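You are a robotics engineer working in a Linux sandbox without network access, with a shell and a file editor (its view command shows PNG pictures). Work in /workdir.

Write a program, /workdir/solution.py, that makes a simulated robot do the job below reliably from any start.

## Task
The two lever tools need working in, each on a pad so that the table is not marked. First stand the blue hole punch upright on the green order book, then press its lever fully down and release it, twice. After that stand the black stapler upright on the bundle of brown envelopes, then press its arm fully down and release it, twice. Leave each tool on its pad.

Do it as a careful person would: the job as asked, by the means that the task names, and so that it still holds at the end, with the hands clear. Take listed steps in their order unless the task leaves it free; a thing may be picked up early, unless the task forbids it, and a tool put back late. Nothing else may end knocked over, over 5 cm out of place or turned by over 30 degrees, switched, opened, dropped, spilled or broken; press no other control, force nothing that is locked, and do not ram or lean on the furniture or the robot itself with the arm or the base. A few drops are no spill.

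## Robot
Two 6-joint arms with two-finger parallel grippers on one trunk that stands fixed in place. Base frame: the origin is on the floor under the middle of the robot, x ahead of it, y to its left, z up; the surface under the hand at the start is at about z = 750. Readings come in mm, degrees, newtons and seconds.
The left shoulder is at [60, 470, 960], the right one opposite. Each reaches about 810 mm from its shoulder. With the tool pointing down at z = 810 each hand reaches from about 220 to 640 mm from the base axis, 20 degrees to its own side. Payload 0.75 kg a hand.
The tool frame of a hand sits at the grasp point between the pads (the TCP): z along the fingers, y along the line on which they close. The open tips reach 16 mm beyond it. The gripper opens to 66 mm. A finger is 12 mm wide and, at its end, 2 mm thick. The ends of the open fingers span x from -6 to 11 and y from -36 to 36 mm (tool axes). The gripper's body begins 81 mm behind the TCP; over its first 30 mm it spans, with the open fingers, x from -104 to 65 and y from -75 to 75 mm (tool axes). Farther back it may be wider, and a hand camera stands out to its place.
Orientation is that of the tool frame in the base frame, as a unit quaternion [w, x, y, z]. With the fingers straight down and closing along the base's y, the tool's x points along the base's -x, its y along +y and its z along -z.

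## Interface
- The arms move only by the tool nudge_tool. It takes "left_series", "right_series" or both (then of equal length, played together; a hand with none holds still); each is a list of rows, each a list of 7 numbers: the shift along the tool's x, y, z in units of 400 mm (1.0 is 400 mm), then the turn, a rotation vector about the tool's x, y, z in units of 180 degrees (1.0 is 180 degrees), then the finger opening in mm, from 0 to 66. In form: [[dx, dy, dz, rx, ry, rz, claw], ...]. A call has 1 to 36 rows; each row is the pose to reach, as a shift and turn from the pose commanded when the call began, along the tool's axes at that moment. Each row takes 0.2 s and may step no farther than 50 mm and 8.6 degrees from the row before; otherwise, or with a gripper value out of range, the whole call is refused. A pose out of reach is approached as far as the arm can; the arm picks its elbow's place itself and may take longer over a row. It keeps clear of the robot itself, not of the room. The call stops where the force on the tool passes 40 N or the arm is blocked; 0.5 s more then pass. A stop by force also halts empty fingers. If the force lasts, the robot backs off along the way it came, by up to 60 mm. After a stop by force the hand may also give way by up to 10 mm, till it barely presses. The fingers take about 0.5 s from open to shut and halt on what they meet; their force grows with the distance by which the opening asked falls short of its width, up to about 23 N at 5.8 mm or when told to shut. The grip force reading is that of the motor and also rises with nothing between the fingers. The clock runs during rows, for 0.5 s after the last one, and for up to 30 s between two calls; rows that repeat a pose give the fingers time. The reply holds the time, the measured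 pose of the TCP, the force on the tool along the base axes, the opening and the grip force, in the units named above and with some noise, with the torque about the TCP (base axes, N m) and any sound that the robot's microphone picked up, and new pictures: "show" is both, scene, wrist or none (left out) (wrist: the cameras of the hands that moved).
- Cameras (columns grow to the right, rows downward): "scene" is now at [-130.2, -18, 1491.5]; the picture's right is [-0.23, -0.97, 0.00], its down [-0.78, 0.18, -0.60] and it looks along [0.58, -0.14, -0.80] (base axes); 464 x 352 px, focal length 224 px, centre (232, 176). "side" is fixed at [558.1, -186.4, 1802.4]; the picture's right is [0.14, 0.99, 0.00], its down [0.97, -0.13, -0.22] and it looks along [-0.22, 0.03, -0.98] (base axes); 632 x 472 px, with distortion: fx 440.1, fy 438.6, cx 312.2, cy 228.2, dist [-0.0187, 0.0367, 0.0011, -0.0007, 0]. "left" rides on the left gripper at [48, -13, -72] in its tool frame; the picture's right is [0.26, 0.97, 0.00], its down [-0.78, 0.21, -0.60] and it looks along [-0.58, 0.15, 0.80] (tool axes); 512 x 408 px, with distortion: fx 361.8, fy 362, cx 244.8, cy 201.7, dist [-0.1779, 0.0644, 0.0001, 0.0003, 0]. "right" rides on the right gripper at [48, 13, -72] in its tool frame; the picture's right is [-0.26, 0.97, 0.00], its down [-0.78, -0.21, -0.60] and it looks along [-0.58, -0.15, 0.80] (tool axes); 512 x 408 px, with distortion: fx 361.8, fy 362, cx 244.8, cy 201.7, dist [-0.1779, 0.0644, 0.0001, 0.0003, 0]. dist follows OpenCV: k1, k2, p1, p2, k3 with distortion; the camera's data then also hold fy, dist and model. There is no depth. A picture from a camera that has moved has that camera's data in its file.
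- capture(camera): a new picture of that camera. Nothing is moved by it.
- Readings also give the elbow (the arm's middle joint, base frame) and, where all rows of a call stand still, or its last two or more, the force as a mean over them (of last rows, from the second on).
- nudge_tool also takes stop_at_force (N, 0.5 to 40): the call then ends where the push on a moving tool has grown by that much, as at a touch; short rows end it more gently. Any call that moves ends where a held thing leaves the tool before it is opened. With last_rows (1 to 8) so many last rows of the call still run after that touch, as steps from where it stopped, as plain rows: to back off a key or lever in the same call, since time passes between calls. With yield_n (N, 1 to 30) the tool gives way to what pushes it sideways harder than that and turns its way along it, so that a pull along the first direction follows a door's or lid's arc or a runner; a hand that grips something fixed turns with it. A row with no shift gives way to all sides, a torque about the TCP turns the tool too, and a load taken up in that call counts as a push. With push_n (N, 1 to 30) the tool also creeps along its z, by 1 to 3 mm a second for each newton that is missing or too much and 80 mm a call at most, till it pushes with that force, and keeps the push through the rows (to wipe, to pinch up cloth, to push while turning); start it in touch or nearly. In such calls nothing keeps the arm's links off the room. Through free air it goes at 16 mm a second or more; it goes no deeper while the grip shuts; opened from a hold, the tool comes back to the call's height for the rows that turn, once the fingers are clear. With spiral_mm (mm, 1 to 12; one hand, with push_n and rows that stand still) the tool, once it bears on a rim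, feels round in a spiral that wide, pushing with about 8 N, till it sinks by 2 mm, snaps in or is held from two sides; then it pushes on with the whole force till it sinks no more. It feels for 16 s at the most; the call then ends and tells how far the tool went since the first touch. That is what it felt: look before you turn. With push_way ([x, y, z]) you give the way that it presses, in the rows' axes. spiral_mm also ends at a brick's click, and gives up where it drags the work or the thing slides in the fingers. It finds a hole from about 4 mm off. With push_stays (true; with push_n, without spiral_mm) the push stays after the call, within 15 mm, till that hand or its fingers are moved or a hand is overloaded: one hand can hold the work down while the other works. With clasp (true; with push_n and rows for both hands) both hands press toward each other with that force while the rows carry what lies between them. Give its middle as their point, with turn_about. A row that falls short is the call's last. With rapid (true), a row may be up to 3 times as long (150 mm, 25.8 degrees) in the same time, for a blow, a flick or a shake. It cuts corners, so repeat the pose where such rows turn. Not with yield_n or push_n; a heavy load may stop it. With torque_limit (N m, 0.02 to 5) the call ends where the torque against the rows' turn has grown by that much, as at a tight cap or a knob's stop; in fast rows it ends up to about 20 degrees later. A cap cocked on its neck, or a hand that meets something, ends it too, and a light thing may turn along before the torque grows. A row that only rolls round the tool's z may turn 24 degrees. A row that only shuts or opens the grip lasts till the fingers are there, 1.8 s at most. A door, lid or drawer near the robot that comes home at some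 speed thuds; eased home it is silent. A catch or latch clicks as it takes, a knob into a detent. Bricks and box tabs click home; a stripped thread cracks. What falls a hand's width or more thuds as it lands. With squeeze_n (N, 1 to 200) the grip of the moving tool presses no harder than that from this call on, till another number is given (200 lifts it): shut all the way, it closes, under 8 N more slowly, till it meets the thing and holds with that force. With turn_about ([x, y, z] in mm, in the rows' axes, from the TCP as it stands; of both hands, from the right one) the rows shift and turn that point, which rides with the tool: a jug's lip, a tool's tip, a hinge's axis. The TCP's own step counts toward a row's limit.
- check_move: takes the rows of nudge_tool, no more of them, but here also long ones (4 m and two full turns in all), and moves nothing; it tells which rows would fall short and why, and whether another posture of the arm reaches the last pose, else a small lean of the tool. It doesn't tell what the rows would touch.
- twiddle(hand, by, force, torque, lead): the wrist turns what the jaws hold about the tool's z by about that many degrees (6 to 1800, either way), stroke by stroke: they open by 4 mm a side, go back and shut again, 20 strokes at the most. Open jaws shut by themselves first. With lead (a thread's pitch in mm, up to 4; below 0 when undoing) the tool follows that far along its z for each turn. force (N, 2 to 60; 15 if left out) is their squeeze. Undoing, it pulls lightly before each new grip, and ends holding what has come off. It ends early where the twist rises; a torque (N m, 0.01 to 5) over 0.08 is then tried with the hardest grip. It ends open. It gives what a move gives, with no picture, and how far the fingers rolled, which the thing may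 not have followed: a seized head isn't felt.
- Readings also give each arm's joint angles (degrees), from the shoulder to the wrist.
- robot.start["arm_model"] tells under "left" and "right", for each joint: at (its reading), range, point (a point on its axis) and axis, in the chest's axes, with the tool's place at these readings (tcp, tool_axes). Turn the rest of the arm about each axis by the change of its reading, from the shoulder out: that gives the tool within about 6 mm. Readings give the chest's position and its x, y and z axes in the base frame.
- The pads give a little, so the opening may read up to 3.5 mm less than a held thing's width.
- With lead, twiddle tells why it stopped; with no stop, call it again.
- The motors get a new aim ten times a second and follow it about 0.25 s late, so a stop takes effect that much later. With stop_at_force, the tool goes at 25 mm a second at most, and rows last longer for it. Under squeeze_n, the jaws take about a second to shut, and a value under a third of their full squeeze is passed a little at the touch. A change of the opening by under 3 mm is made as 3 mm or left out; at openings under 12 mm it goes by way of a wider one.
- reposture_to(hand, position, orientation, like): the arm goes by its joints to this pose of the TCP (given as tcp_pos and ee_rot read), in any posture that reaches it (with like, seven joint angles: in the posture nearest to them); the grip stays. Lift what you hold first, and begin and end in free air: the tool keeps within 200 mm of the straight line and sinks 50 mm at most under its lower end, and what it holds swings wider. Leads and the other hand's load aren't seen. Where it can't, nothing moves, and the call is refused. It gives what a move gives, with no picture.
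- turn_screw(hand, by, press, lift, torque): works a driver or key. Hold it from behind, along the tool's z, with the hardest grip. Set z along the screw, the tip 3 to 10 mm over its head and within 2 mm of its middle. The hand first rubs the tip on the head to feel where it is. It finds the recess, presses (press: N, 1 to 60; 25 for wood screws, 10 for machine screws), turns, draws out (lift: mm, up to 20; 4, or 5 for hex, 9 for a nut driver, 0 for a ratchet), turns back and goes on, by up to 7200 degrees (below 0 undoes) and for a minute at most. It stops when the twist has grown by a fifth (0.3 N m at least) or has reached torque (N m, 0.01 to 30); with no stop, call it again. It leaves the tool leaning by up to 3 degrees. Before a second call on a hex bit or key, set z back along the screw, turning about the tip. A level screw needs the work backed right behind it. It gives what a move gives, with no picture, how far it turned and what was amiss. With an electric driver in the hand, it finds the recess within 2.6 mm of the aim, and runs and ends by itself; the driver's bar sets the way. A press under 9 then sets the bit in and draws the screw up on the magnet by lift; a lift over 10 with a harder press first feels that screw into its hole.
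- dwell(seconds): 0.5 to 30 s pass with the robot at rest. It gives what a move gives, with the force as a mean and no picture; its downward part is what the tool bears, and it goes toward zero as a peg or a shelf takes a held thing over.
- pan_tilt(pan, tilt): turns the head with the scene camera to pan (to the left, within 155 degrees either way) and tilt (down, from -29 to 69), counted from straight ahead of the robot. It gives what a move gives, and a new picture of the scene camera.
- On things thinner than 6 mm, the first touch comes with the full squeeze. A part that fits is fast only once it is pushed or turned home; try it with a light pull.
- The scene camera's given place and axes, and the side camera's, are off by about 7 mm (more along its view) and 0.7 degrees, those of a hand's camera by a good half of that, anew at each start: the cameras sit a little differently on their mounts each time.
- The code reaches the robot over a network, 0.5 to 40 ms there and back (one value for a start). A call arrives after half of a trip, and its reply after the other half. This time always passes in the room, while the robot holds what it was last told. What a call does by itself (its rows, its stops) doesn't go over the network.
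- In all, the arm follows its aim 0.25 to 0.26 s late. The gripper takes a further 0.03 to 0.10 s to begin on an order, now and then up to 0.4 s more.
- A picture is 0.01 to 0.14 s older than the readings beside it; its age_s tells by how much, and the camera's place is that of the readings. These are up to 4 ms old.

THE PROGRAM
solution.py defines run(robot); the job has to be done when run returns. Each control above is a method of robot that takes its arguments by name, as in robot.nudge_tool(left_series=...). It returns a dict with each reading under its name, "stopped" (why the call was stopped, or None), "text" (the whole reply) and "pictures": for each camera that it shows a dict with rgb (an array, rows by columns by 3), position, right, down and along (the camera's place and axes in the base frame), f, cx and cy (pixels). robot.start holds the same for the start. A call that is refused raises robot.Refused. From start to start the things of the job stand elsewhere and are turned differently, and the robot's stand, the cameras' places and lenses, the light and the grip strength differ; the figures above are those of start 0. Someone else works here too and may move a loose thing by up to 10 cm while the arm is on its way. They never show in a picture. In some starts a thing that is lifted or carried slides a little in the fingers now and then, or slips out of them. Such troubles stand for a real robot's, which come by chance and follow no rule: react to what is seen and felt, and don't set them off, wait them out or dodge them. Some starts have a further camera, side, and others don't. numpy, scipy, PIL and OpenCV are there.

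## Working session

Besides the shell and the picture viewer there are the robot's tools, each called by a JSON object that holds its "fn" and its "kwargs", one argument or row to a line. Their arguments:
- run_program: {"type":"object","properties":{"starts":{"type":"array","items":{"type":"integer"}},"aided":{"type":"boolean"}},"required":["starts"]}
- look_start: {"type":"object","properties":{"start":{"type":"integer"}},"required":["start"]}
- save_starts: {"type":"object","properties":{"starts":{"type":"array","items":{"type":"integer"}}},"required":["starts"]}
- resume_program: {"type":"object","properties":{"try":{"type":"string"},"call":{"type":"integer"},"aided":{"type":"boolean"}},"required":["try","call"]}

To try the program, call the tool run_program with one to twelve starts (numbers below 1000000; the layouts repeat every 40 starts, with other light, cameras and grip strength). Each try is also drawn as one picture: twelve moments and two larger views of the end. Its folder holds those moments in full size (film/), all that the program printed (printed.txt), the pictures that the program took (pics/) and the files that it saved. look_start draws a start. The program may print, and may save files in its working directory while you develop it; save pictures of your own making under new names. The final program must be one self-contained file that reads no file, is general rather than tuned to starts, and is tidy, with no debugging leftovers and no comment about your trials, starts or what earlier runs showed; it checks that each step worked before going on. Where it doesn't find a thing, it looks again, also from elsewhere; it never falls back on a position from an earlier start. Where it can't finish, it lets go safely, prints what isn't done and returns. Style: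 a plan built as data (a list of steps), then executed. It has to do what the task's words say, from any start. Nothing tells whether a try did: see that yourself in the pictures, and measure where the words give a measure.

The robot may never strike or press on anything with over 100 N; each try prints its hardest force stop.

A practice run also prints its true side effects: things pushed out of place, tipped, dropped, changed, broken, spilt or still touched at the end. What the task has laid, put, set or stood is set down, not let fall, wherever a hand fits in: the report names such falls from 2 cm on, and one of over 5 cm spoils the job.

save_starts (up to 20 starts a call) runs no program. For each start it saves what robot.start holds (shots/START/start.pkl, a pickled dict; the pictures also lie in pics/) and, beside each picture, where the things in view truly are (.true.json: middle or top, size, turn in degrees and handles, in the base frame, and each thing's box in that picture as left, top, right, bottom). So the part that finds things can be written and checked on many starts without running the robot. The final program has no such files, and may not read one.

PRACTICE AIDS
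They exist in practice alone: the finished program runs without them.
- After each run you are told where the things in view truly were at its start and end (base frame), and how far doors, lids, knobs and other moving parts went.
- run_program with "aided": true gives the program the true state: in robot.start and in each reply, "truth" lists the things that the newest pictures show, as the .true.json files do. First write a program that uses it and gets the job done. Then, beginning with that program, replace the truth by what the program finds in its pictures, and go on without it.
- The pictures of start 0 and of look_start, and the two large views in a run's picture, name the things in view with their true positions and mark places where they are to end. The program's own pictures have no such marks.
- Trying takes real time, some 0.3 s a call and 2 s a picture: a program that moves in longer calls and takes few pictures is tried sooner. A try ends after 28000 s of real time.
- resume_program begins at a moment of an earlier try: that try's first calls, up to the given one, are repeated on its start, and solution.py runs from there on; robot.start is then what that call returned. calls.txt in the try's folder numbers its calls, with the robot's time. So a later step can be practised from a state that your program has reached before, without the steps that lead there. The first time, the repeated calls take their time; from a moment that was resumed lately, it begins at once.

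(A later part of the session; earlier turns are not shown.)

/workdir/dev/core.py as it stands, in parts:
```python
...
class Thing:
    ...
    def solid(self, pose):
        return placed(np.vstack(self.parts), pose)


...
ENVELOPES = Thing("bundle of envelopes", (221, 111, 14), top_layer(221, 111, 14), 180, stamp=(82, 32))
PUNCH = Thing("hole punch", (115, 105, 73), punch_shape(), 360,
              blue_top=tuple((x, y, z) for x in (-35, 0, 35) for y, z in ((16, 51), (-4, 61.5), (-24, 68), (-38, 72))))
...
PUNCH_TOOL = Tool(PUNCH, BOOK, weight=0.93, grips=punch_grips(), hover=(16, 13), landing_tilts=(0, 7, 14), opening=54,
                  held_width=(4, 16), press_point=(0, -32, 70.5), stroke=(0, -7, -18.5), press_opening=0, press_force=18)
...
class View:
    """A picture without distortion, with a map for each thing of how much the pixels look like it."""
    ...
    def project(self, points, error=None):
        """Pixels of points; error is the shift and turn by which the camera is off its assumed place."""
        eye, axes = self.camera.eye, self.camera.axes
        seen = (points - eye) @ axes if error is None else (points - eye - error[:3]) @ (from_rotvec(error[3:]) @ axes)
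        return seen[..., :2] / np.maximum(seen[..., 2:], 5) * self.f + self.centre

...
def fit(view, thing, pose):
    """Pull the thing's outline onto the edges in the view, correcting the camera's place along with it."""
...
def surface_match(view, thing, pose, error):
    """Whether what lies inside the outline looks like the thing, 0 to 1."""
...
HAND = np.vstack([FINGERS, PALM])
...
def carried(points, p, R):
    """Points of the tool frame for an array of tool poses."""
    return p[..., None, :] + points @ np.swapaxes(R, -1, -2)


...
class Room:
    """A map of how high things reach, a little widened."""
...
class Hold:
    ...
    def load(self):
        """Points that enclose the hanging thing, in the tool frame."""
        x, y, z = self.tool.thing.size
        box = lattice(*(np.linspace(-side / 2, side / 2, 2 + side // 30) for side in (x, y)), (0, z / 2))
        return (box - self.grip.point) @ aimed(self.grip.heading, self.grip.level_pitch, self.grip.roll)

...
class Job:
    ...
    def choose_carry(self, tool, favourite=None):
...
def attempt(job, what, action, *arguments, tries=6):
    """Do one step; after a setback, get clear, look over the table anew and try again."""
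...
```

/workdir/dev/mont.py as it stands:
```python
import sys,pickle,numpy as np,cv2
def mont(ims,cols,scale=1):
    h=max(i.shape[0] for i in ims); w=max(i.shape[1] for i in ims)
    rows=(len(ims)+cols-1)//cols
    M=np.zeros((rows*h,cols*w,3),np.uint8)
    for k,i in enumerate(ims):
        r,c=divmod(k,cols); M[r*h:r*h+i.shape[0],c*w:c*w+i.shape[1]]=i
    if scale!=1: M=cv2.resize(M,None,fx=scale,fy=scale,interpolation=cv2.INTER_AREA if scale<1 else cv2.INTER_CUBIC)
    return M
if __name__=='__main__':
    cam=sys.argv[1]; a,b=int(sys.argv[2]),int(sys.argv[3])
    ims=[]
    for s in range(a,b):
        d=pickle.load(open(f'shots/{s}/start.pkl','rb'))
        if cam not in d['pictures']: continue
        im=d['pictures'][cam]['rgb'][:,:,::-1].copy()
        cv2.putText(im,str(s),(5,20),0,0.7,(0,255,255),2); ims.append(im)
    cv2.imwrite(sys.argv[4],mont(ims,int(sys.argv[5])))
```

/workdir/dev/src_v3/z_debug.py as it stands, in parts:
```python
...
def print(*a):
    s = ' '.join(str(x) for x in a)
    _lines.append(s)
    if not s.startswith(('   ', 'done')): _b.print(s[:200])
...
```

```bash
cd /workdir/dev; cat brief.sh; echo; sh brief.sh 023 1107 | head -60
```

```text
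# usage: brief.sh runprefix start [maxlines]
grep -v -E '^      (down|creep|press)|^   (carried|lifted)' /workdir/runs/$1_start$2/debug.txt | sed -E 's/^   //; s/ \| (orde|bund) [^|]*//g; s/ +/ /g; s/\. / /g; s/\.\]/]/g; s/\[0\.[0-9]+, [^]]*\]//; s/PIC call/P/' | cut -c1-150 | sed -n "${3:-1},${4:-200}p"

P 5 8.0 ['scene'] hole 319,-130,769 31 t0| stap 294,101,766 -33 t0
survey hole punch [ 327 -127 31 750] 0.72 1.0
survey stapler [298 110 -32 750] 0.79 1.0
survey order book [ 551 -219 103 750] 0.87 1.0
survey bundle of envelopes [587 91 90 750] 0.66 1.0
done: find the tools and the pads
P 9 ['right'] hole 319,-130,769 31 t0| stap 294,101,766 -33 t0
look order book [ 553 -235 101 750] 0.93  0.68
glance hole punch [ 315 -122 31 750] 0.01 0.03
P 12 ['right'] hole 319,-130,769 31 t0| stap 294,101,766 -33 t0
look hole punch [ 315 -134 32 750] 0.72  1.0
glance stapler [291 103 -34 750] 0.69 0.7
glance order book [ 544 -232 101 750] 0.84 0.56
P 16 ['right'] hole 319,-130,769 31 t0| stap 294,101,766 -33 t0
look hole punch [ 325 -133 31 750] 0.82  0.9
glance order book [ 551 -231 101 750] 0.1 0.08
plan right 90 44 90 [ 551 -229 282 763] 3.1 [ 28 31 110 -123 -59 138] [ 36 29 123 33 -44 74] z [38 31 24 20 23 29 29 29 29 29]
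P 23 ['right'] hole 319,-130,769 31 t0| stap 294,101,766 -33 t0
close 42 [ 2 0 -1] 0.66 0.53
closed 20.7 [-2.2 0.9 -0.9]
!! call 34 nudge_tool 52.8 [] stopped in row 9 (right hand): the held thing left the tool; the commanded pose is now the measured one
setback (stand the hole punch on the order book): stopped in row 9 (right hand): the held thing left the tool; the commanded pose is now the measured 
P 38 59.3 ['scene'] hole 280,-83,787 36 t153| stap 294,101,766 -33 t0
survey hole punch [276 -76 0 750] 0.0 0.77
survey stapler [294 102 -34 750] 0.75 0.96
survey order book [ 549 -226 102 750] 0.88 1.0
survey bundle of envelopes [586 82 90 750] 0.66 1.0
P 41 72.0 ['scene'] hole 280,-83,787 36 t153| stap 294,101,766 -33 t0
survey hole punch [292 598 -87 750] 0.0 1.0
P 42 76.8 ['scene'] hole 280,-83,787 36 t153| stap 294,101,766 -33 t0
survey hole punch [284 82 -37 750] 0.09 0.91
P 43 81.2 ['scene'] hole 280,-83,787 36 t153| stap 294,101,766 -33 t0
survey hole punch [ 283 -90 -143 750] 0.12 0.91
P 50 ['left'] hole 280,-83,787 36 t153| stap 294,101,766 -33 t0
survey hole punch [626 344 5 750] 0.05 0.77
P 53 ['left'] hole 280,-83,787 36 t153| stap 294,101,766 -33 t0
survey hole punch [ 300 126 -136 750] 0.05 1.0
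P 56 ['left'] hole 280,-83,787 36 t153| stap 294,101,766 -33 t0
survey hole punch [655 307 3 750] 0.16 0.73
P 59 ['left'] hole 280,-83,787 36 t153| stap 294,101,766 -33 t0
survey hole punch [661 283 170 750] 0.02 0.83
P 66 ['right'] hole 280,-83,787 36 t153| stap 294,101,766 -33 t0
survey hole punch [ 709 -591 -91 750] 0.28 1.0
P 69 ['right'] hole 280,-83,787 36 t153| stap 294,101,766 -33 t0
survey hole punch [762 308 99 750] 0.08 0.86
P 72 ['right'] hole 280,-83,787 36 t153| stap 294,101,766 -33 t0
survey hole punch [ 615 -592 0 750] 0.3 1.0
P 75 ['right'] hole 280,-83,787 36 t153| stap 294,101,766 -33 t0
survey hole punch [ 629 -367 -23 750] 0.06 0.49
setback (stand the hole punch on the order book): can't find the hole punch
P 78 177.5 ['scene'] hole 280,-83,787 36 t153| stap 294,101,766 -33 t0
survey hole punch [276 -76 -0 750] 0.0 0.77
survey stapler [294 102 -34 750] 0.77 0.96
survey order book [ 548 -227 102 750] 0.89 1.0
survey bundle of envelopes [586 82 92 750] 0.62 1.0
P 81 190.6 ['scene'] hole 280,-83,787 36 t153| stap 294,101,766 -33 t0
survey hole punch [238 45 145 750] -0.0 0.62
P 82 195.1 ['scene'] hole 280,-83,787 36 t153| stap 294,101,766 -33 t0
survey hole punch [ 280 -86 -143 750] 0.07 0.88
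P 83 199.3 ['scene'] hole 280,-83,787 36 t153| stap 294,101,766 -33 t0
```

```bash
cd /workdir/dev; sh brief.sh 023 1109 | tail -90 | cut -c1-220
```

```text
look bundle of envelopes [ 338 -600 90 750] 0.48  0.7
P 234 ['right'] hole 526,-216,782 -94 t0| stap 623,80,780 123 t0
look stapler [ 262 -221 90 750] 0.25  1.0
look stapler [ 262 -221 90 750] 0.25  1.0
P 237 ['right'] hole 526,-216,782 -94 t0| stap 623,80,780 123 t0
look stapler [ 213 -266 87 750] 0.08  0.41
look stapler [ 211 -232 90 750] 0.04  0.39
setback (see that each tool is left on its pad): the stapler isn't seen where it was
P 241 331.7 ['scene'] hole 526,-216,782 -94 t0| stap 623,80,780 123 t0
survey hole punch [ 553 -223 -96 750] 0.74 1.0
survey stapler [792 269 2 750] 0.42 1.0
survey order book [ 537 -215 170 750] 0.83 0.8
survey bundle of envelopes [ 334 -610 90 750] 0.46 0.68
P 244 344.2 ['scene'] hole 526,-216,782 -94 t0| stap 623,80,780 123 t0
survey stapler [790 271 3 750] 0.44 1.0
P 245 347.9 ['scene'] hole 526,-216,782 -94 t0| stap 623,80,780 123 t0
survey stapler [227 98 -85 750] 0.63 0.58
P 252 359.4 ['scene'] hole 526,-216,782 -94 t0| stap 623,80,780 123 t0
survey hole punch [ 555 -222 -97 750] 0.75 1.0
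survey stapler [791 269 3 750] 0.42 1.0
survey order book [ 538 -215 171 750] 0.83 0.82
survey bundle of envelopes [ 334 -610 90 750] 0.46 0.68
P 255 371.7 ['scene'] hole 526,-216,782 -94 t0| stap 623,80,780 123 t0
survey stapler [230 134 -85 750] 0.68 0.6
P 261 ['right'] hole 526,-216,782 -94 t0| stap 623,80,780 123 t0
look stapler [218 118 -85 750] 0.29  0.47
look stapler [218 118 -85 750] 0.29  0.47
P 264 ['right'] hole 526,-216,782 -94 t0| stap 623,80,780 123 t0
look stapler [147 154 90 750] 0.24  0.72
look stapler [147 171 -90 750] 0.28  0.65
setback (see that each tool is left on its pad): the stapler isn't seen where it was
P 268 395.4 ['scene'] hole 526,-216,782 -94 t0| stap 623,80,780 123 t0
survey hole punch [ 556 -222 -90 750] 0.78 1.0
survey stapler [792 269 2 750] 0.41 1.0
survey order book [ 537 -215 170 750] 0.84 0.8
survey bundle of envelopes [ 334 -601 91 750] 0.44 0.7
P 271 408.1 ['scene'] hole 526,-216,782 -94 t0| stap 623,80,780 123 t0
survey stapler [861 286 20 750] 0.47 1.0
P 272 412.1 ['scene'] hole 526,-216,782 -94 t0| stap 623,80,780 123 t0
survey stapler [227 98 -85 750] 0.62 0.58
P 273 415.8 ['scene'] hole 526,-216,782 -94 t0| stap 623,80,780 123 t0
survey stapler [858 285 17 750] 0.45 1.0
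P 280 ['left'] hole 526,-216,782 -94 t0| stap 623,80,780 123 t0
survey stapler [ 723 291 -175 750] 0.31 0.75
P 283 ['left'] hole 526,-216,782 -94 t0| stap 623,80,780 123 t0
survey stapler [636 90 124 750] 0.7 1.0
P 286 ['left'] hole 526,-216,782 -94 t0| stap 623,80,780 123 t0
survey stapler [728 286 3 750] 0.3 0.51
P 289 ['left'] hole 526,-216,782 -94 t0| stap 623,80,780 123 t0
survey stapler [771 265 5 750] 0.32 1.0
P 295 ['right'] hole 526,-216,782 -94 t0| stap 623,80,780 123 t0
survey stapler [ 649 -370 177 750] 0.34 1.0
P 298 ['right'] hole 526,-216,782 -94 t0| stap 623,80,780 123 t0
survey stapler [633 87 125 750] 0.76 1.0
P 301 ['right'] hole 526,-216,782 -94 t0| stap 623,80,780 123 t0
survey stapler [ 636 -359 -168 750] 0.21 0.62
P 304 ['right'] hole 526,-216,782 -94 t0| stap 623,80,780 123 t0
survey stapler [635 96 124 750] 0.69 0.65
P 307 499.5 ['scene'] hole 526,-216,782 -94 t0| stap 623,80,780 123 t0
survey hole punch [ 553 -222 -91 750] 0.74 1.0
survey stapler [790 269 2 750] 0.42 1.0
survey order book [ 537 -215 170 750] 0.83 0.8
survey bundle of envelopes [ 335 -605 91 750] 0.44 0.7
P 310 512.0 ['scene'] hole 526,-216,782 -94 t0| stap 623,80,780 123 t0
survey stapler [859 286 20 750] 0.45 1.0
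P 311 516.0 ['scene'] hole 526,-216,782 -94 t0| stap 623,80,780 123 t0
survey stapler [227 97 -84 750] 0.63 0.58
P 312 519.6 ['scene'] hole 526,-216,782 -94 t0| stap 623,80,780 123 t0
survey stapler [853 280 21 750] 0.43 1.0
P 319 ['left'] hole 526,-216,782 -94 t0| stap 623,80,780 123 t0
survey stapler [ 723 290 -175 750] 0.32 0.74
P 322 ['left'] hole 526,-216,782 -94 t0| stap 623,80,780 123 t0
survey stapler [635 90 124 750] 0.7 1.0
P 325 ['left'] hole 526,-216,782 -94 t0| stap 623,80,780 123 t0
survey stapler [ 728 285 -172 750] 0.29 0.48
P 328 ['left'] hole 526,-216,782 -94 t0| stap 623,80,780 123 t0
survey stapler [771 265 5 750] 0.31 1.0
P 334 ['right'] hole 526,-216,782 -94 t0| stap 623,80,780 123 t0
survey stapler [ 649 -369 177 750] 0.35 1.0
P 337 ['right'] hole 526,-216,782 -94 t0| stap 623,80,780 123 t0
survey stapler [632 87 125 750] 0.76 1.0
P 340 ['right'] hole 526,-216,782 -94 t0| stap 623,80,780 123 t0
survey stapler [ 636 -359 16 750] 0.2 0.6
P 343 ['right'] hole 526,-216,782 -94 t0| stap 623,80,780 123 t0
survey stapler [635 96 124 750] 0.69 0.66
setback (see that each tool is left on its pad): no way found to carry the stapler
P 346 599.1 ['scene'] hole 526,-216,782 -94 t0| stap 623,80,780 123 t0
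survey hole punch [ 558 -222 -90 750] 0.76 1.0
survey stapler [668 335 89 750] 0.43 1.0
survey order book [ 538 -215 170 750] 0.84 0.8
```

View /workdir/runs/023_start1107/film.png

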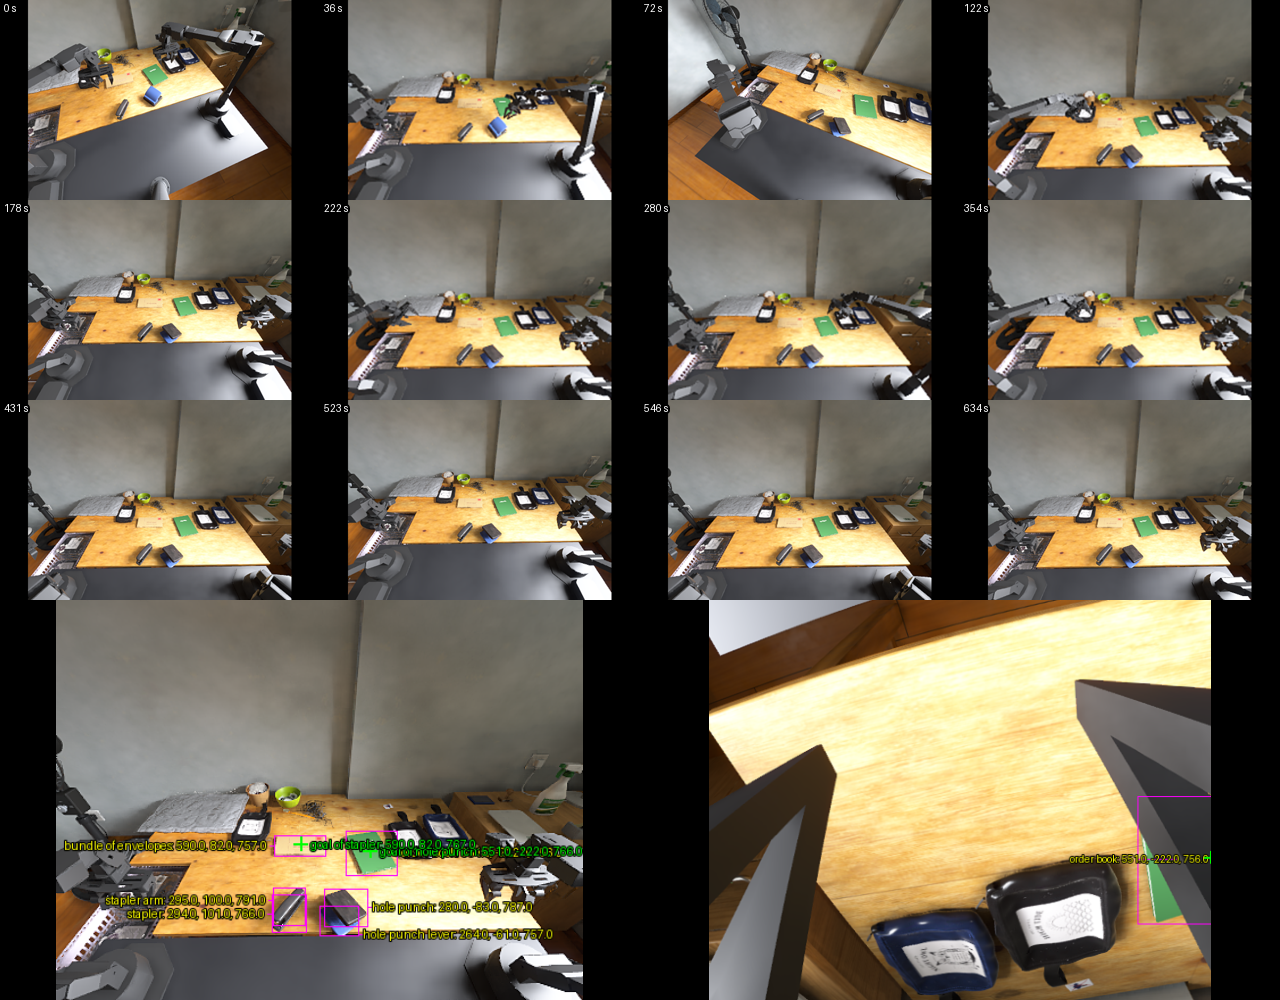

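```bash
cd /workdir/dev; python - <<'E'
import pickle, numpy as np
np.set_printoptions(suppress=True, linewidth=200)
log=pickle.load(open('/workdir/runs/023_start1107/log.pkl','rb'))
for i in range(29,38):
    name,kw,rep=log[i]
    if isinstance(rep,str): print(i,name,rep); continue
    rows=kw.get('right_series')
    print(i,name,rep.get('clock'),rep['right_tcp_pos'],rep['right_gripper_width'],rep['right_grasp_force'],rep['right_force'],rep.get('heard'),rep['stopped'], len(rows) if rows else '')
    if i==34:
        print(np.array(rows)[:,:3]*400)
        print(np.array(rows)[:,3:6]*180)
        print(rep['text'])
E
grep -n -B3 -A12 'closed' /workdir/runs/023_start1107/debug.txt | head -50; ls /workdir/runs/023_start1107/ /workdir/runs/023_start1107/pics | head -40
```

```text
29 nudge_tool 45.2 [349.4, -164.9, 832.0] 54.0 0.3 [2.0, -1.4, 5.0] None None 2
30 nudge_tool 46.1 [348.0, -162.1, 828.7] 54.0 0.0 [2.7, 0.4, 5.5] None None 2
31 nudge_tool 47.1 [345.8, -159.9, 825.7] 54.0 0.0 [3.6, 0.3, 4.4] None None 2
32 nudge_tool 48.0 [343.7, -157.4, 821.4] 54.0 0.0 [0.5, -1.1, 5.4] None None 2
33 nudge_tool 49.5 [343.9, -155.8, 822.5] 20.7 28.9 [-0.9, -2.9, 7.5] None None 4
34 nudge_tool 52.8 [343.6, -154.8, 900.7] 0.0 23.2 [-1.1, -1.3, -1.1] None stopped in row 9 (right hand): the held thing left the tool; the commanded pose is now the measured one 9
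[[ -5.02364085  22.81354745 -19.82787088]
 [ -8.01262877  31.25794954 -27.38528104]
 [ -7.58390677  38.02643491 -33.5403467 ]
 [ -6.92520368  44.6805103  -39.59854348]
 [ -6.25981314  51.33528616 -45.65698209]
 [ -5.58753107  57.99020673 -51.71554748]
 [ -4.90818073  64.64470422 -57.77411823]
 [ -4.2216141   71.29820305 -63.8325677 ]
 [ -4.2216141   71.29820305 -63.8325677 ]]
[[-0.38845771 -1.26093821 -2.08039791]
 [-0.44147241 -1.58719287 -2.60670157]
 [-0.47876676 -1.53050816 -2.71980164]
 [-0.51517313 -1.44721265 -2.80659906]
 [-0.5516077  -1.36282567 -2.89485371]
 [-0.58796035 -1.2773284  -2.98456785]
 [-0.62411938 -1.19070662 -3.07573821]
 [-0.65997235 -1.1029508  -3.16835616]
 [-0.65997235 -1.1029508  -3.16835616]]
clock: 52.8
left_tcp_pos: [208.3, 470.2, 966.3]
left_ee_rot: [-0.004, 0.002, 1.0, 0.001]
left_force: [-0.7, 0.1, 0.7]
left_ft_torque: [-0.03, 0.0, 0.01]
left_gripper_width: 65.9
left_grasp_force: 0.1
left_joint angles: [0.0, -39.0, 0.0, 141.4, -0.1, 78.2, -0.2]
left_elbow: [-83.1, 470.0, 1230.9]
right_tcp_pos: [343.6, -154.8, 900.7]
right_ee_rot: [-0.094, -0.214, 0.891, 0.39]
right_force: [-1.1, -1.3, -1.1]
right_ft_torque: [0.09, 0.07, 0.01]
right_gripper_width: 0.0
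right_grasp_force: 23.2
right_joint angles: [27.8, 20.2, 0.0, 107.8, -125.8, -64.9, 150.5]
right_elbow: [201.0, -396.0, 1220.9]
right joints allow a turn about the tool's z of: [20.0, -320.0]
chest position: [0.1, -0.1, 960.1]
chest axes: [[1.0, 0.0, 0.0], [0.0, 1.0, 0.0], [0.0, 0.0, 1.0]]
head pan, tilt: [0.0, 45.0]
stopped in row 9 (right hand): the held thing left the tool; the commanded pose is now the measured one
35 reposture_to 55.0 [483.6, -389.6, 1134.8] 0.0 23.2 [12.2, 2.6, 1.8] None None 
36 reposture_to 57.1 [193.0, -464.1, 1026.5] 0.0 22.8 [7.0, -1.4, 5.3] None None 
37 reposture_to 58.3 [207.4, -463.2, 970.8] 0.0 22.9 [0.4, -0.9, 3.9] None None 
28-      creep [-1.1  0.1 -1.1]
29-      creep [-1.8 -0.5 -0.9]
30-      creep [-2.3 -0.8 -2. ]
31:   closed 20.7 [-2.2  0.9 -0.9]
32-   !! call 34 nudge_tool 52.8 [] stopped in row 9 (right hand): the held thing left the tool; the commanded pose is now the measured one
33-setback (stand the hole punch on the order book): stopped in row 9 (right hand): the held thing left the tool; the commanded pose is now the measured one
34-   PIC call 38 59.3 ['scene'] hole 280,-83,787 36 t153 | orde 551,-222,756 -79 t0 | stap 294,101,766 -33 t0 | bund 590,82,757 -90 t0
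35-   survey hole punch [276. -76.   0. 750.] 0.0 0.77
36-   survey stapler [294. 102. -34. 750.] 0.75 0.96
37-   survey order book [ 549. -226.  102.  750.] 0.88 1.0
38-   survey bundle of envelopes [586.  82.  90. 750.] 0.66 1.0
39-   PIC call 41 72.0 ['scene'] hole 280,-83,787 36 t153 | orde 551,-222,756 -79 t0 | stap 294,101,766 -33 t0 | bund 590,82,757 -90 t0
40-   survey hole punch [292. 598. -87. 750.] 0.0 1.0
41-   PIC call 42 76.8 ['scene'] hole 280,-83,787 36 t153 | orde 551,-222,756 -79 t0 | stap 294,101,766 -33 t0 | bund 590,82,757 -90 t0
42-   survey hole punch [284.  82. -37. 750.] 0.09 0.91
43-   PIC call 43 81.2 ['scene'] hole 280,-83,787 36 t153 | orde 551,-222,756 -79 t0 | stap 294,101,766 -33 t0 | bund 590,82,757 -90 t0
/workdir/runs/023_start1107/:
calls.txt
debug.txt
film
film.png
log.pkl
pics
printed.txt
solution.py

/workdir/runs/023_start1107/pics:
000_left.json
000_left.png
000_right.json
000_right.png
000_scene.json
000_scene.png
000_side.json
000_side.png
006_scene.json
006_scene.png
011_right.json
011_right.png
015_right.json
015_right.png
020_right.json
020_right.png
028_right.json
028_right.png
046_scene.json
046_scene.png
050_scene.json
050_scene.png
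051_scene.json
051_scene.png
052_scene.json
052_scene.png
060_left.json
060_left.png
064_left.json
```

```bash
cd /workdir/runs; grep -l "held thing left" */debug.txt | while read f; do echo "== $f"; grep -B12 -A6 "!! .*held thing left" $f | grep -E "plan|closed|lifted|carried|!!|PIC" | cut -c1-190; done | tail -120
```

```text
== 008_start10/debug.txt
   PIC call 6 9.2 ['scene'] hole 275,-412,769 65 t0 | orde 568,-251,756 77 t0 | stap 396,170,766 -17 t0 | bund 582,16,757 80 t0
   PIC call 10  ['right'] hole 275,-412,769 65 t0 | orde 568,-251,756 77 t0 | stap 396,170,766 -17 t0 | bund 582,16,757 80 t0
   plan right 90 44 90 [ 563. -242.  258.  763.] 1.7 [ -2.  28. 115.  16.  81. -76.]
   closed 18.9
   !! call 17 nudge_tool 31.6 [] stopped in row 7 (right hand): the held thing left the tool; the commanded pose is now the measured one
   PIC call 22 39.7 ['scene'] hole 251,-387,787 77 t153 | orde 568,-251,756 77 t0 | stap 396,170,766 -17 t0 | bund 582,16,757 80 t0
== 012_start17/debug.txt
   closed 21.5 [ 1.7 -1.8  2.3]
   lifted 9.0 [-3.  -1.5 -0.1]
   !! call 29 nudge_tool 51.2 [] stopped in row 7 (left hand): the held thing left the tool; the commanded pose is now the measured one
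   PIC call 33 57.7 ['scene'] hole 478,202,769 117 t0 | orde 660,332,756 150 t0 | stap 246,387,766 169 t0 | bund 406,496,757 54 t0
== 015_start33/debug.txt
   PIC call 145  ['left'] hole 609,-204,782 -115 t0 | orde 608,-203,756 65 t0 | stap 395,189,766 -86 t0 | bund 595,83,757 -68 t0
   closed 34.9 [0.4 0.1 0.7]
   !! call 156 nudge_tool 188.4 [] stopped in row 4 (left hand): the held thing left the tool; the commanded pose is now the measured one
   PIC call 160 194.7 ['scene'] hole 609,-204,782 -115 t0 | orde 608,-203,756 65 t0 | stap 396,189,766 -87 t0 | bund 595,83,757 -68 t0
   PIC call 184  ['left'] hole 609,-204,782 -115 t0 | orde 608,-203,756 65 t0 | stap 396,189,766 -87 t0 | bund 595,83,757 -68 t0
   closed 34.8 [0.8 0.1 0.3]
   !! call 195 nudge_tool 239.2 [] stopped in row 3 (left hand): the held thing left the tool; the commanded pose is now the measured one
   PIC call 199 245.5 ['scene'] hole 609,-204,782 -115 t0 | orde 608,-203,756 65 t0 | stap 398,192,766 -86 t0 | bund 595,83,757 -68 t0
== 016_start82/debug.txt
   PIC call 160  ['left'] hole 652,-201,782 -92 t0 | orde 648,-204,756 176 t0 | stap 381,222,766 -72 t0 | bund 570,44,757 75 t0
   closed 34.8 [ 1.3 -0.6  0.2]
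   !! call 171 nudge_tool 211.9 [] stopped in row 4 (left hand): the held thing left the tool; the commanded pose is now the measured one
   PIC call 177 221.8 ['scene'] hole 652,-201,782 -92 t0 | orde 648,-204,756 176 t0 | stap 383,226,766 -72 t0 | bund 570,44,757 75 t0
== 017_start105/debug.txt
   PIC call 39  ['right'] hole 319,-364,769 127 t0 | orde 618,-155,756 77 t0 | stap 325,258,766 -69 t0 | bund 540,106,757 -73 t0
   closed 31.4 [-0.6 -0.9  0.2]
   !! call 50 nudge_tool 72.3 [] stopped in row 5 (right hand): the held thing left the tool; the commanded pose is now the measured one
   PIC call 58 86.3 ['scene'] hole 327,-351,769 130 t0 | orde 618,-155,756 77 t0 | stap 325,258,766 -69 t0 | bund 540,106,757 -73 t0
== 023_start1107/debug.txt
   PIC call 23  ['right'] hole 319,-130,769 31 t0 | orde 551,-222,756 -79 t0 | stap 294,101,766 -33 t0 | bund 590,82,757 -90 t0
   closed 20.7 [-2.2  0.9 -0.9]
   !! call 34 nudge_tool 52.8 [] stopped in row 9 (right hand): the held thing left the tool; the commanded pose is now the measured one
   PIC call 38 59.3 ['scene'] hole 280,-83,787 36 t153 | orde 551,-222,756 -79 t0 | stap 294,101,766 -33 t0 | bund 590,82,757 -90 t0
```

```bash
cd /workdir/dev; ls *.py; cat > replay.py <<'E'
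import pickle, sys, numpy as np, importlib
class Stop(Exception): pass
class Replay:
    class Refused(Exception): pass
    def __init__(s, run, upto=10**9):
        s.log = pickle.load(open('/workdir/runs/%s/log.pkl' % run, 'rb')); s.start = s.log[0][2]; s.i = 0; s.upto = upto
    def __getattr__(s, name):
        def call(**kw):
            s.i += 1
            if s.i > s.upto or s.i >= len(s.log): raise Stop()
            n, k, rep = s.log[s.i]
            if n != name: print('DIVERGED', s.i, n, name); raise Stop()
            if isinstance(rep, str): raise s.Refused(rep)
            return rep
        return call
def replay(core, run, upto, quiet=True):
    if quiet: core.print = lambda *a: None
    r = Replay(run, upto); job = core.Job(r)
    try:
        for step in core.PLAN: core.attempt(job, *step)
    except Stop: pass
    return job
E
cat > t1.py <<'E'
import core, numpy as np, cv2
from core import *
from replay import replay
np.set_printoptions(suppress=True, linewidth=200, legacy='1.25')
job = replay(core, '023_start1107', 17)
c = job.choose_carry(PUNCH_TOOL)
room = job.room('right', without=PUNCH)
print(c.hold.grip, c.cost)
load = carried(c.hold.load, c.p, c.R)
print((load[...,2].min(-1)-750).round())
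print(c.states.round())
img = np.clip((room.height-750)*3,0,255).astype(np.uint8)
img = cv2.cvtColor(img, cv2.COLOR_GRAY2BGR)
img = cv2.resize(img, None, fx=4, fy=4, interpolation=cv2.INTER_NEAREST)
for pt in load[0]:
    x,y = ((pt[:2]-Room.CORNER)/6*4+2).astype(int); cv2.circle(img,(int(y),int(x)),2,(0,0,255),-1)
for pt in carried(HAND,c.p,c.R)[0]:
    x,y = ((pt[:2]-Room.CORNER)/6*4+2).astype(int); cv2.circle(img,(int(y),int(x)),2,(0,255,0),-1)
cv2.imwrite('room.png', img[::-1, ::-1][150:800, 200:1150])
E
python t1.py
```

```text
allviews.py
calmodel.py
calmodel2.py
calmodel3.py
camfit.py
closeups.py
core.py
core3.py
core_v2.py
core_v3.py
crops.py
data.py
ed.py
fit0.py
force.py
force2.py
hands.py
hb.py
heads.py
hv.py
inhand.py
kin.py
lag2.py
lag3.py
lagfit.py
mont.py
mot.py
overlay.py
padvar.py
press.py
rect.py
replay.py
score.py
shape.py
showclose.py
solution_v2.py
stiff.py
summ.py
t1.py
t10.py
t11.py
t12.py
t13.py
t14.py
t15.py
t16.py
t17.py
t18.py
t19.py
t2.py
t20.py
t21.py
t22.py
t23.py
t3.py
t4.py
t5.py
t6.py
t7.py
t8.py
t9.py
tp.py
tr.py
tr2.py
tv.py
v.py
v2.py
vis.py
vs.py
z.py
Grip(point=(-30, -30, 67), heading=49.08432096435511, pitch=44, roll=80.56167797457891, level_pitch=11.05797787418041, cost=2.117680885032784, slide=13.0) 3.8872583521139656
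[13. 13. 13. 13. 13. 13. 14. 17. 20. 24. 24. 29. 29. 29. 29. 29. 29. 29.]
[[ 309. -173.   80.   44.]
 [ 322. -178.   78.   39.]
 [ 334. -184.   77.   36.]
 [ 347. -189.   75.   34.]
 [ 359. -194.   74.   32.]
 [ 372. -200.   72.   31.]
 [ 384. -205.   70.   29.]
 [ 397. -211.   69.   28.]
 [ 409. -216.   67.   27.]
 [ 421. -221.   66.   26.]
 [ 434. -227.   64.   25.]
 [ 446. -232.   63.   24.]
 [ 459. -237.   61.   23.]
 [ 471. -243.   59.   22.]
 [ 484. -248.   58.   21.]
 [ 496. -253.   56.   20.]
 [ 509. -259.   55.   19.]
 [ 521. -264.   53.   18.]]
```

View /workdir/dev/room.png

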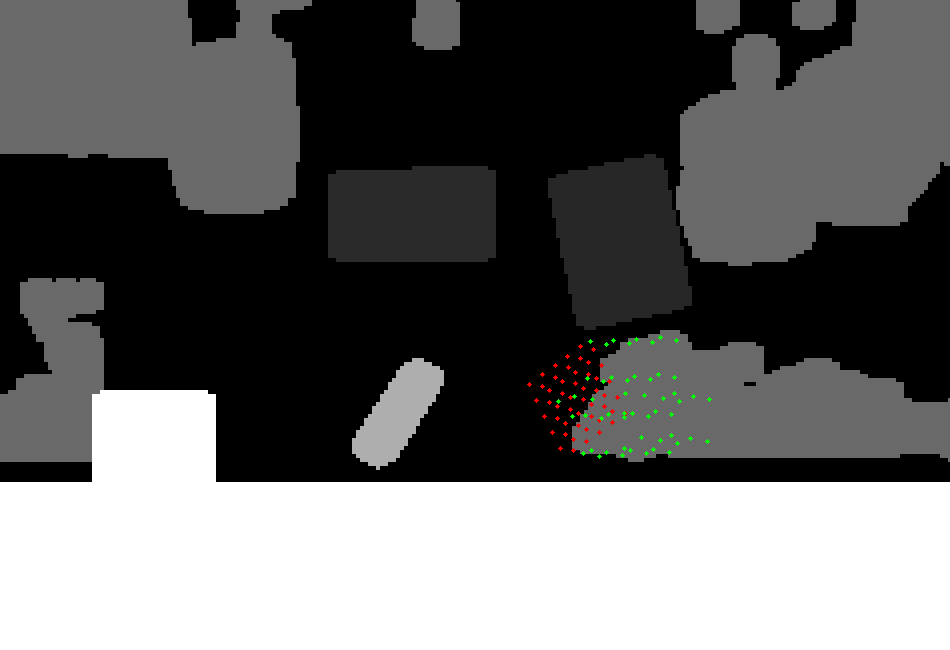

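```bash
cd /workdir/dev; sh brief.sh 023 1109 | grep -n "done:" ; sh brief.sh 023 1109 | sed -n '1,8p;88,112p' | cut -c1-200; python - <<'E'
import pickle, numpy as np, cv2
a=pickle.load(open('/workdir/runs/023_start1107/log.pkl','rb'))
b=pickle.load(open('/workdir/runs/023_start1109/log.pkl','rb'))
ims=[a[5][2]['pictures']['scene']['rgb'], b[5][2]['pictures']['scene']['rgb'], b[241][2]['pictures']['scene']['rgb'], b[245][2]['pictures']['scene']['rgb']]
ims=[cv2.resize(i[90:300],None,fx=1.6,fy=1.6,interpolation=cv2.INTER_CUBIC) for i in ims]
cv2.imwrite('m.png', np.vstack([np.hstack(ims[:2]),np.hstack(ims[2:])])[...,::-1])
E
```

```text
6:done: find the tools and the pads
29:done: stand the hole punch on the order book
35:done: press the hole punch a first time
41:done: press the hole punch a second time
69:done: stand the stapler on the envelopes
75:done: press the stapler a first time
81:done: press the stapler a second time
P 5 8.3 ['scene'] hole 341,-265,769 -43 t0| stap 388,112,766 60 t0
survey hole punch [ 353 -262 -44 750] 0.79 1.0
survey stapler [397 124 61 750] 0.84 1.0
survey order book [ 528 -207 171 750] 0.85 1.0
survey bundle of envelopes [629 94 124 750] 0.62 1.0
done: find the tools and the pads
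P 9 ['right'] hole 341,-265,769 -43 t0| stap 388,112,766 60 t0
look order book [ 535 -221 170 750] 0.95  0.64
P 223 278.9 ['scene'] hole 526,-216,782 -94 t0| stap 623,80,780 123 t0
survey hole punch [ 552 -223 -92 750] 0.76 1.0
survey stapler [648 90 123 750] 0.78 1.0
survey order book [ 534 -216 170 750] 0.8 0.82
survey bundle of envelopes [ 328 -611 90 750] 0.52 0.7
P 224 287.4 ['scene'] hole 526,-216,782 -94 t0| stap 623,80,780 123 t0
survey hole punch [ 552 -223 -93 750] 0.75 1.0
survey stapler [648 90 123 750] 0.79 1.0
survey order book [ 534 -215 170 750] 0.8 0.82
survey bundle of envelopes [ 328 -611 90 750] 0.51 0.7
setback (see that each tool is left on its pad): no way found to carry the stapler
P 225 297.4 ['scene'] hole 526,-216,782 -94 t0| stap 623,80,780 123 t0
survey hole punch [ 552 -223 -93 750] 0.75 1.0
survey stapler [ 227 -213 86 750] 0.51 0.6
survey order book [ 534 -215 170 750] 0.8 0.82
survey bundle of envelopes [ 328 -611 90 750] 0.49 0.7
P 226 305.4 ['scene'] hole 526,-216,782 -94 t0| stap 623,80,780 123 t0
survey hole punch [ 551 -223 -96 750] 0.74 1.0
survey stapler [ 227 -213 86 750] 0.5 0.6
survey order book [ 534 -215 170 750] 0.82 0.82
survey bundle of envelopes [ 328 -611 90 750] 0.49 0.7
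P 231 ['right'] hole 526,-216,782 -94 t0| stap 623,80,780 123 t0
look bundle of envelopes [ 338 -600 90 750] 0.48  0.7
look bundle of envelopes [ 338 -600 90 750] 0.48  0.7
P 234 ['right'] hole 526,-216,782 -94 t0| stap 623,80,780 123 t0
```

View /workdir/dev/m.png

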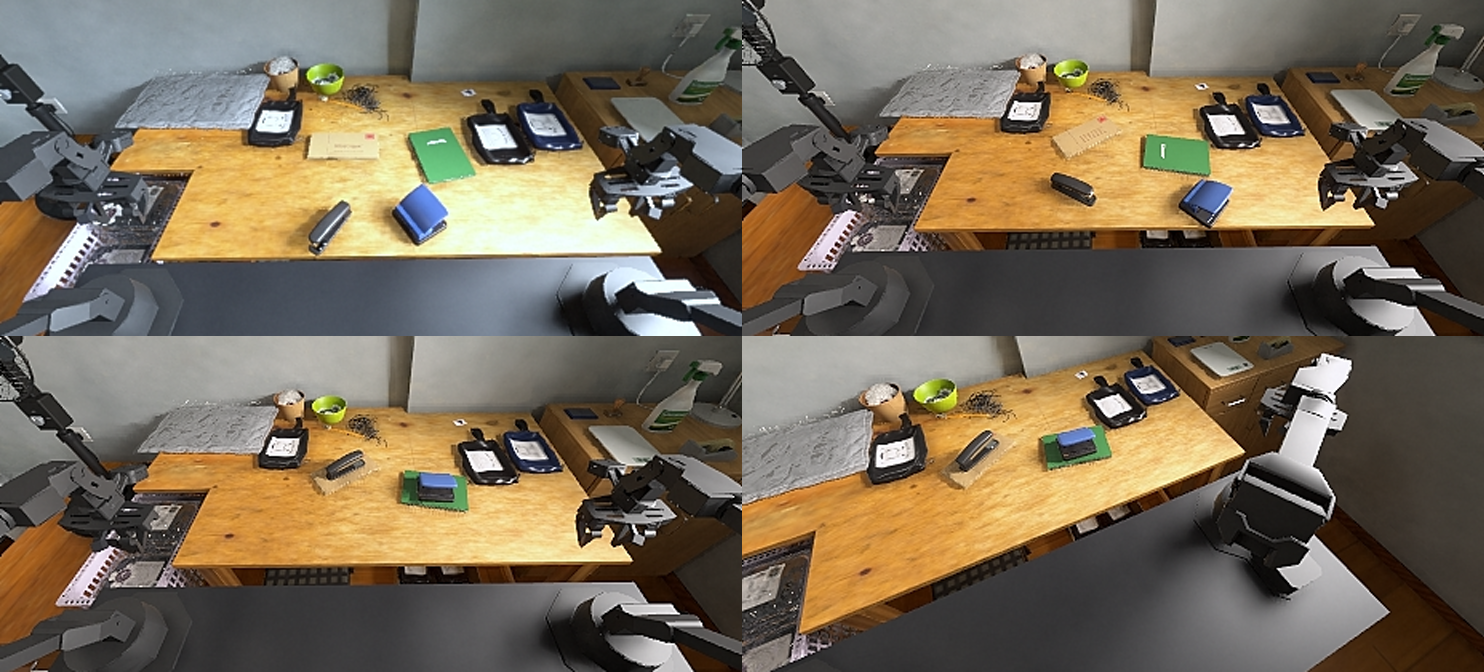

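```bash
cd /workdir/dev; cat hb.py; echo ------; cat hv.py; echo -----; cat vs.py | head -50
```

```text
# head-view benchmark: per thing, the match at the true pose, and the best right and wrong sightings of the search
from vs import *
import multiprocessing as mp
H=pickle.load(open('/workdir/dev/heads.pkl','rb'))
def hview(h):
    sc=Scene(); v=View(h['pic'],partial(sc.camera,'scene',h['pic']))
    for s in SIDES:
        for solid in arm_bulk(s,h['q'][s]): v.hide(solid)
    return v
ONLY=[BY[n] for n in BY if len(sys.argv)<3 or n[:4] in sys.argv[2]]
def one(k):
    cv2.setNumThreads(1); h=H[k]; v=hview(h); out={}
    for th in THINGS:
        if th.name not in h['truth']: continue
        tp=truepose(h['truth'],th); at=fit(v,th,tp)
        ok=lambda s:math.dist(s.pose[:2],tp[:2])<42 and abs(wrap(s.pose[2]-tp[2],180))<15
        if th in ONLY:
            ss=search(v,th,WORK_AREA,112,tries=12)
            w=max((s for s in ss if not ok(s)),key=lambda s:s.match,default=None)
            out[th.name]=dict(at=at.match*ok(at),seen=at.seen,right=max([s.match for s in ss if ok(s)]+[0]),wrong=w.match if w else 0,wpose=w.pose if w else None,pose=at.pose,error=at.error)
        if ok(at) and at.match>SURE[th]: v.hide_thing(th,at)
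    return out
def report(R):
    for th in ONLY:
        r=[(H[k]['name'],x[th.name]) for k,x in enumerate(R) if th.name in x]
        vis=[(n,x) for n,x in r if x['seen']>.85]
        print(th.name,len(r),'visible',len(vis),'right pct',np.percentile([x['right'] for n,x in vis],[0,3,10,25,50]).round(2)*100,'wrong pct',np.percentile([x['wrong'] for n,x in r],[50,90,97,100]).round(2)*100)
        print('  missed',[(n,int(x['at']*100),int(x['right']*100)) for n,x in vis if x['right']<=SURE[th]])
        print('  fooled',[(n,int(x['right']*100),int(x['wrong']*100)) for n,x in r if x['wrong']>max(SURE[th],x['right'])])
if __name__=='__main__':
    with mp.Pool(2) as P: R=P.map(one,range(len(H)),chunksize=4)
    pickle.dump(R,open(sys.argv[1],'wb')); report(R)
------
import sys,importlib,pickle,types,math; sys.path.insert(0,'/workdir/dev')
import numpy as np, cv2, multiprocessing as mp
from functools import partial
C=importlib.import_module(sys.argv[1]); V=pickle.load(open('/workdir/dev/hands.pkl','rb'))
BY={t.name:t for t in C.THINGS}; ZC={'hole punch':19,'stapler':16,'order book':6,'bundle of envelopes':7}
def tp(T,n):
    t=T[n]; z=t['centre'][2]-ZC[n]
    return np.array([*t['centre'][:2],t['yaw'],750. if z<756 else 750.+(13 if n[0]=='h' else 14)])
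def mk(o):
    sc=C.Scene(); arm=types.SimpleNamespace(p=o['tcp'],R=C.forward(o['side'],o['angles'])[1],width=o['width'])
    return C.View(o['pic'],partial(sc.camera,o['side'],o['pic'],o['angles']),arm)
def near(v,o,n,radius=40):
    th=BY[n]; p=tp(o['truth'],n); ss=C.search(v,th,[C.origin(p)],radius,tries=4)+[C.fit(v,th,p)]
    ok=lambda s:math.dist(s.pose[:2],p[:2])<42 and abs(C.wrap(s.pose[2]-p[2],180))<15
    return max((s for s in ss if ok(s)),key=lambda s:s.match,default=None),max([s.match for s in ss if not ok(s)]+[0])
def one(k):
    cv2.setNumThreads(1); o=V[k]; v=mk(o); out=[]; n=o['what'][5:]
    if n not in o['truth'] or o['name'].startswith('017_100') and int(o['name'].split('/')[1])>170 and n[0]!='s': return out
    clip=(o['pic']['rgb'][...,0]>250).mean()
    s,w=near(v,o,n,128 if n[0]=='b' else 40); out.append((n,o['name'],s.match if s else 0,w,clip,k))
    if o['inspect'] and s:
        v.hide_thing(BY[n],s); m='order book' if n[0]=='h' else 'bundle of envelopes'
        if m in o['truth'] and math.dist(tp(o['truth'],m)[:2],s.pose[:2])<80:
            s,w=near(v,o,m); out.append(('under '+m,o['name'],s.match if s else 0,w,clip,k))
    return out
if __name__=='__main__':
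    with mp.Pool(2) as P: R=sum(P.map(one,range(len(V)),chunksize=4),[])
    pickle.dump(R,open('hv_%s.pkl'%sys.argv[1],'wb'))
    for n in sorted({r[0] for r in R}):
        r=[x for x in R if x[0]==n]
        print(n,len(r),'right',(np.percentile([x[2] for x in r],[0,3,10,25,50])*100).round(),'wrong',(np.percentile([x[3] for x in r],[50,90,100])*100).round(),'clipped',sum(x[4]>.25 for x in r),(np.percentile([x[2] for x in r if x[4]>.25]or[0],[0,25,50])*100).round())
        print('    ',' '.join('%s:%d'%(x[1],x[2]*100) for x in sorted(r,key=lambda x:x[2])[:6]))
-----
import sys; sys.path.insert(0,'/workdir/dev')
from core import *
import pickle,glob,types
from mont import mont
np.set_printoptions(suppress=True,linewidth=200,precision=1)
BY={t.name:t for t in THINGS}; ZC={PUNCH:19,STAPLER:16,BOOK:6,ENVELOPES:7}
def truepose(T,th):
    t=T[th.name]; z=t['centre'][2]-ZC[th]
    return np.array([*t['centre'][:2],t['yaw'],750. if z<756 else 750.+(13 if th is PUNCH else 14)])
def allviews(*pre):
    for f in sorted(f for a in pre for f in glob.glob(f'/workdir/runs/{a}*/views.pkl')): yield from pickle.load(open(f,'rb'))
def mk(o): return View(o['pic'],lambda:Camera(**o['camera']),o['arm'])
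def draw(v,th,ss,text='',size=(350,285),ev=False):
    src=np.repeat(v.evidence[th][...,None]*255,3,2) if ev else 255*(v.rgb[...,::-1]/255)**.7
    im=(src*(.65+.35*v.clear[...,None])).astype(np.uint8)
    for s,col in zip(ss,((255,0,255),(0,255,0))):
        X,n=outline(v,th,s.pose,s.error)
        for u in np.clip(v.project(placed(X,s.pose),s.error),-1e4,1e4): cv2.circle(im,(int(round(u[0])),int(round(u[1]))),1,col,-1)
    im=cv2.resize(im,size,interpolation=cv2.INTER_AREA)[::-1,::-1].copy(); cv2.putText(im,text,(3,14),0,.5,(0,255,255),1); return im
```

```bash
cd /workdir/dev; cat > t1.py <<'E'
import core, numpy as np, cv2
from core import *
from replay import replay
np.set_printoptions(suppress=True, linewidth=200, legacy='1.25')
views=[]
old=core.View.__init__
def init(s,*a,**k):
    old(s,*a,**k); views.append(s)
core.View.__init__=init
job = replay(core, '023_start1109', 231)
out=[]
for v in (views[-5], views[-1]):
    for pose in ([328,-611,90,750.],[625,83,124,750.]):
        s=fit(v,ENVELOPES,np.array(pose)); print(s.pose.round(), round(s.match,2), round(s.seen,2), surface_match(v,ENVELOPES,s.pose,s.error))
    im=np.clip(v.rgb,0,255).astype(np.uint8).copy()
    ev=np.dstack([np.clip(v.evidence[ENVELOPES]*170,0,255), v.red*255, v.clear*60]).astype(np.uint8)
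    for pose in ([335,-605,90,750.],[625,83,124,750.]):
        uv=v.project(ENVELOPES.solid(np.array(pose)))
        cv2.polylines(im,[cv2.convexHull(np.clip(uv,-3000,3000).astype(np.int32))],True,(255,0,255),1)
    o=np.hstack([im,ev]); out.append(cv2.resize(o,(1500,int(o.shape[0]*1500/o.shape[1]))))
cv2.imwrite('m.png', np.vstack(out)[...,::-1])
E
python t1.py
```

```text
[ 328. -611.   90.  750.] 0.0 0.0 0.0
[627.  87. 124. 750.] 0.48 0.73 0.8
[ 329. -611.   92.  750.] -0.0 0.4 0.0
[625.  83. 124. 750.] 0.0 0.0 0.0
```

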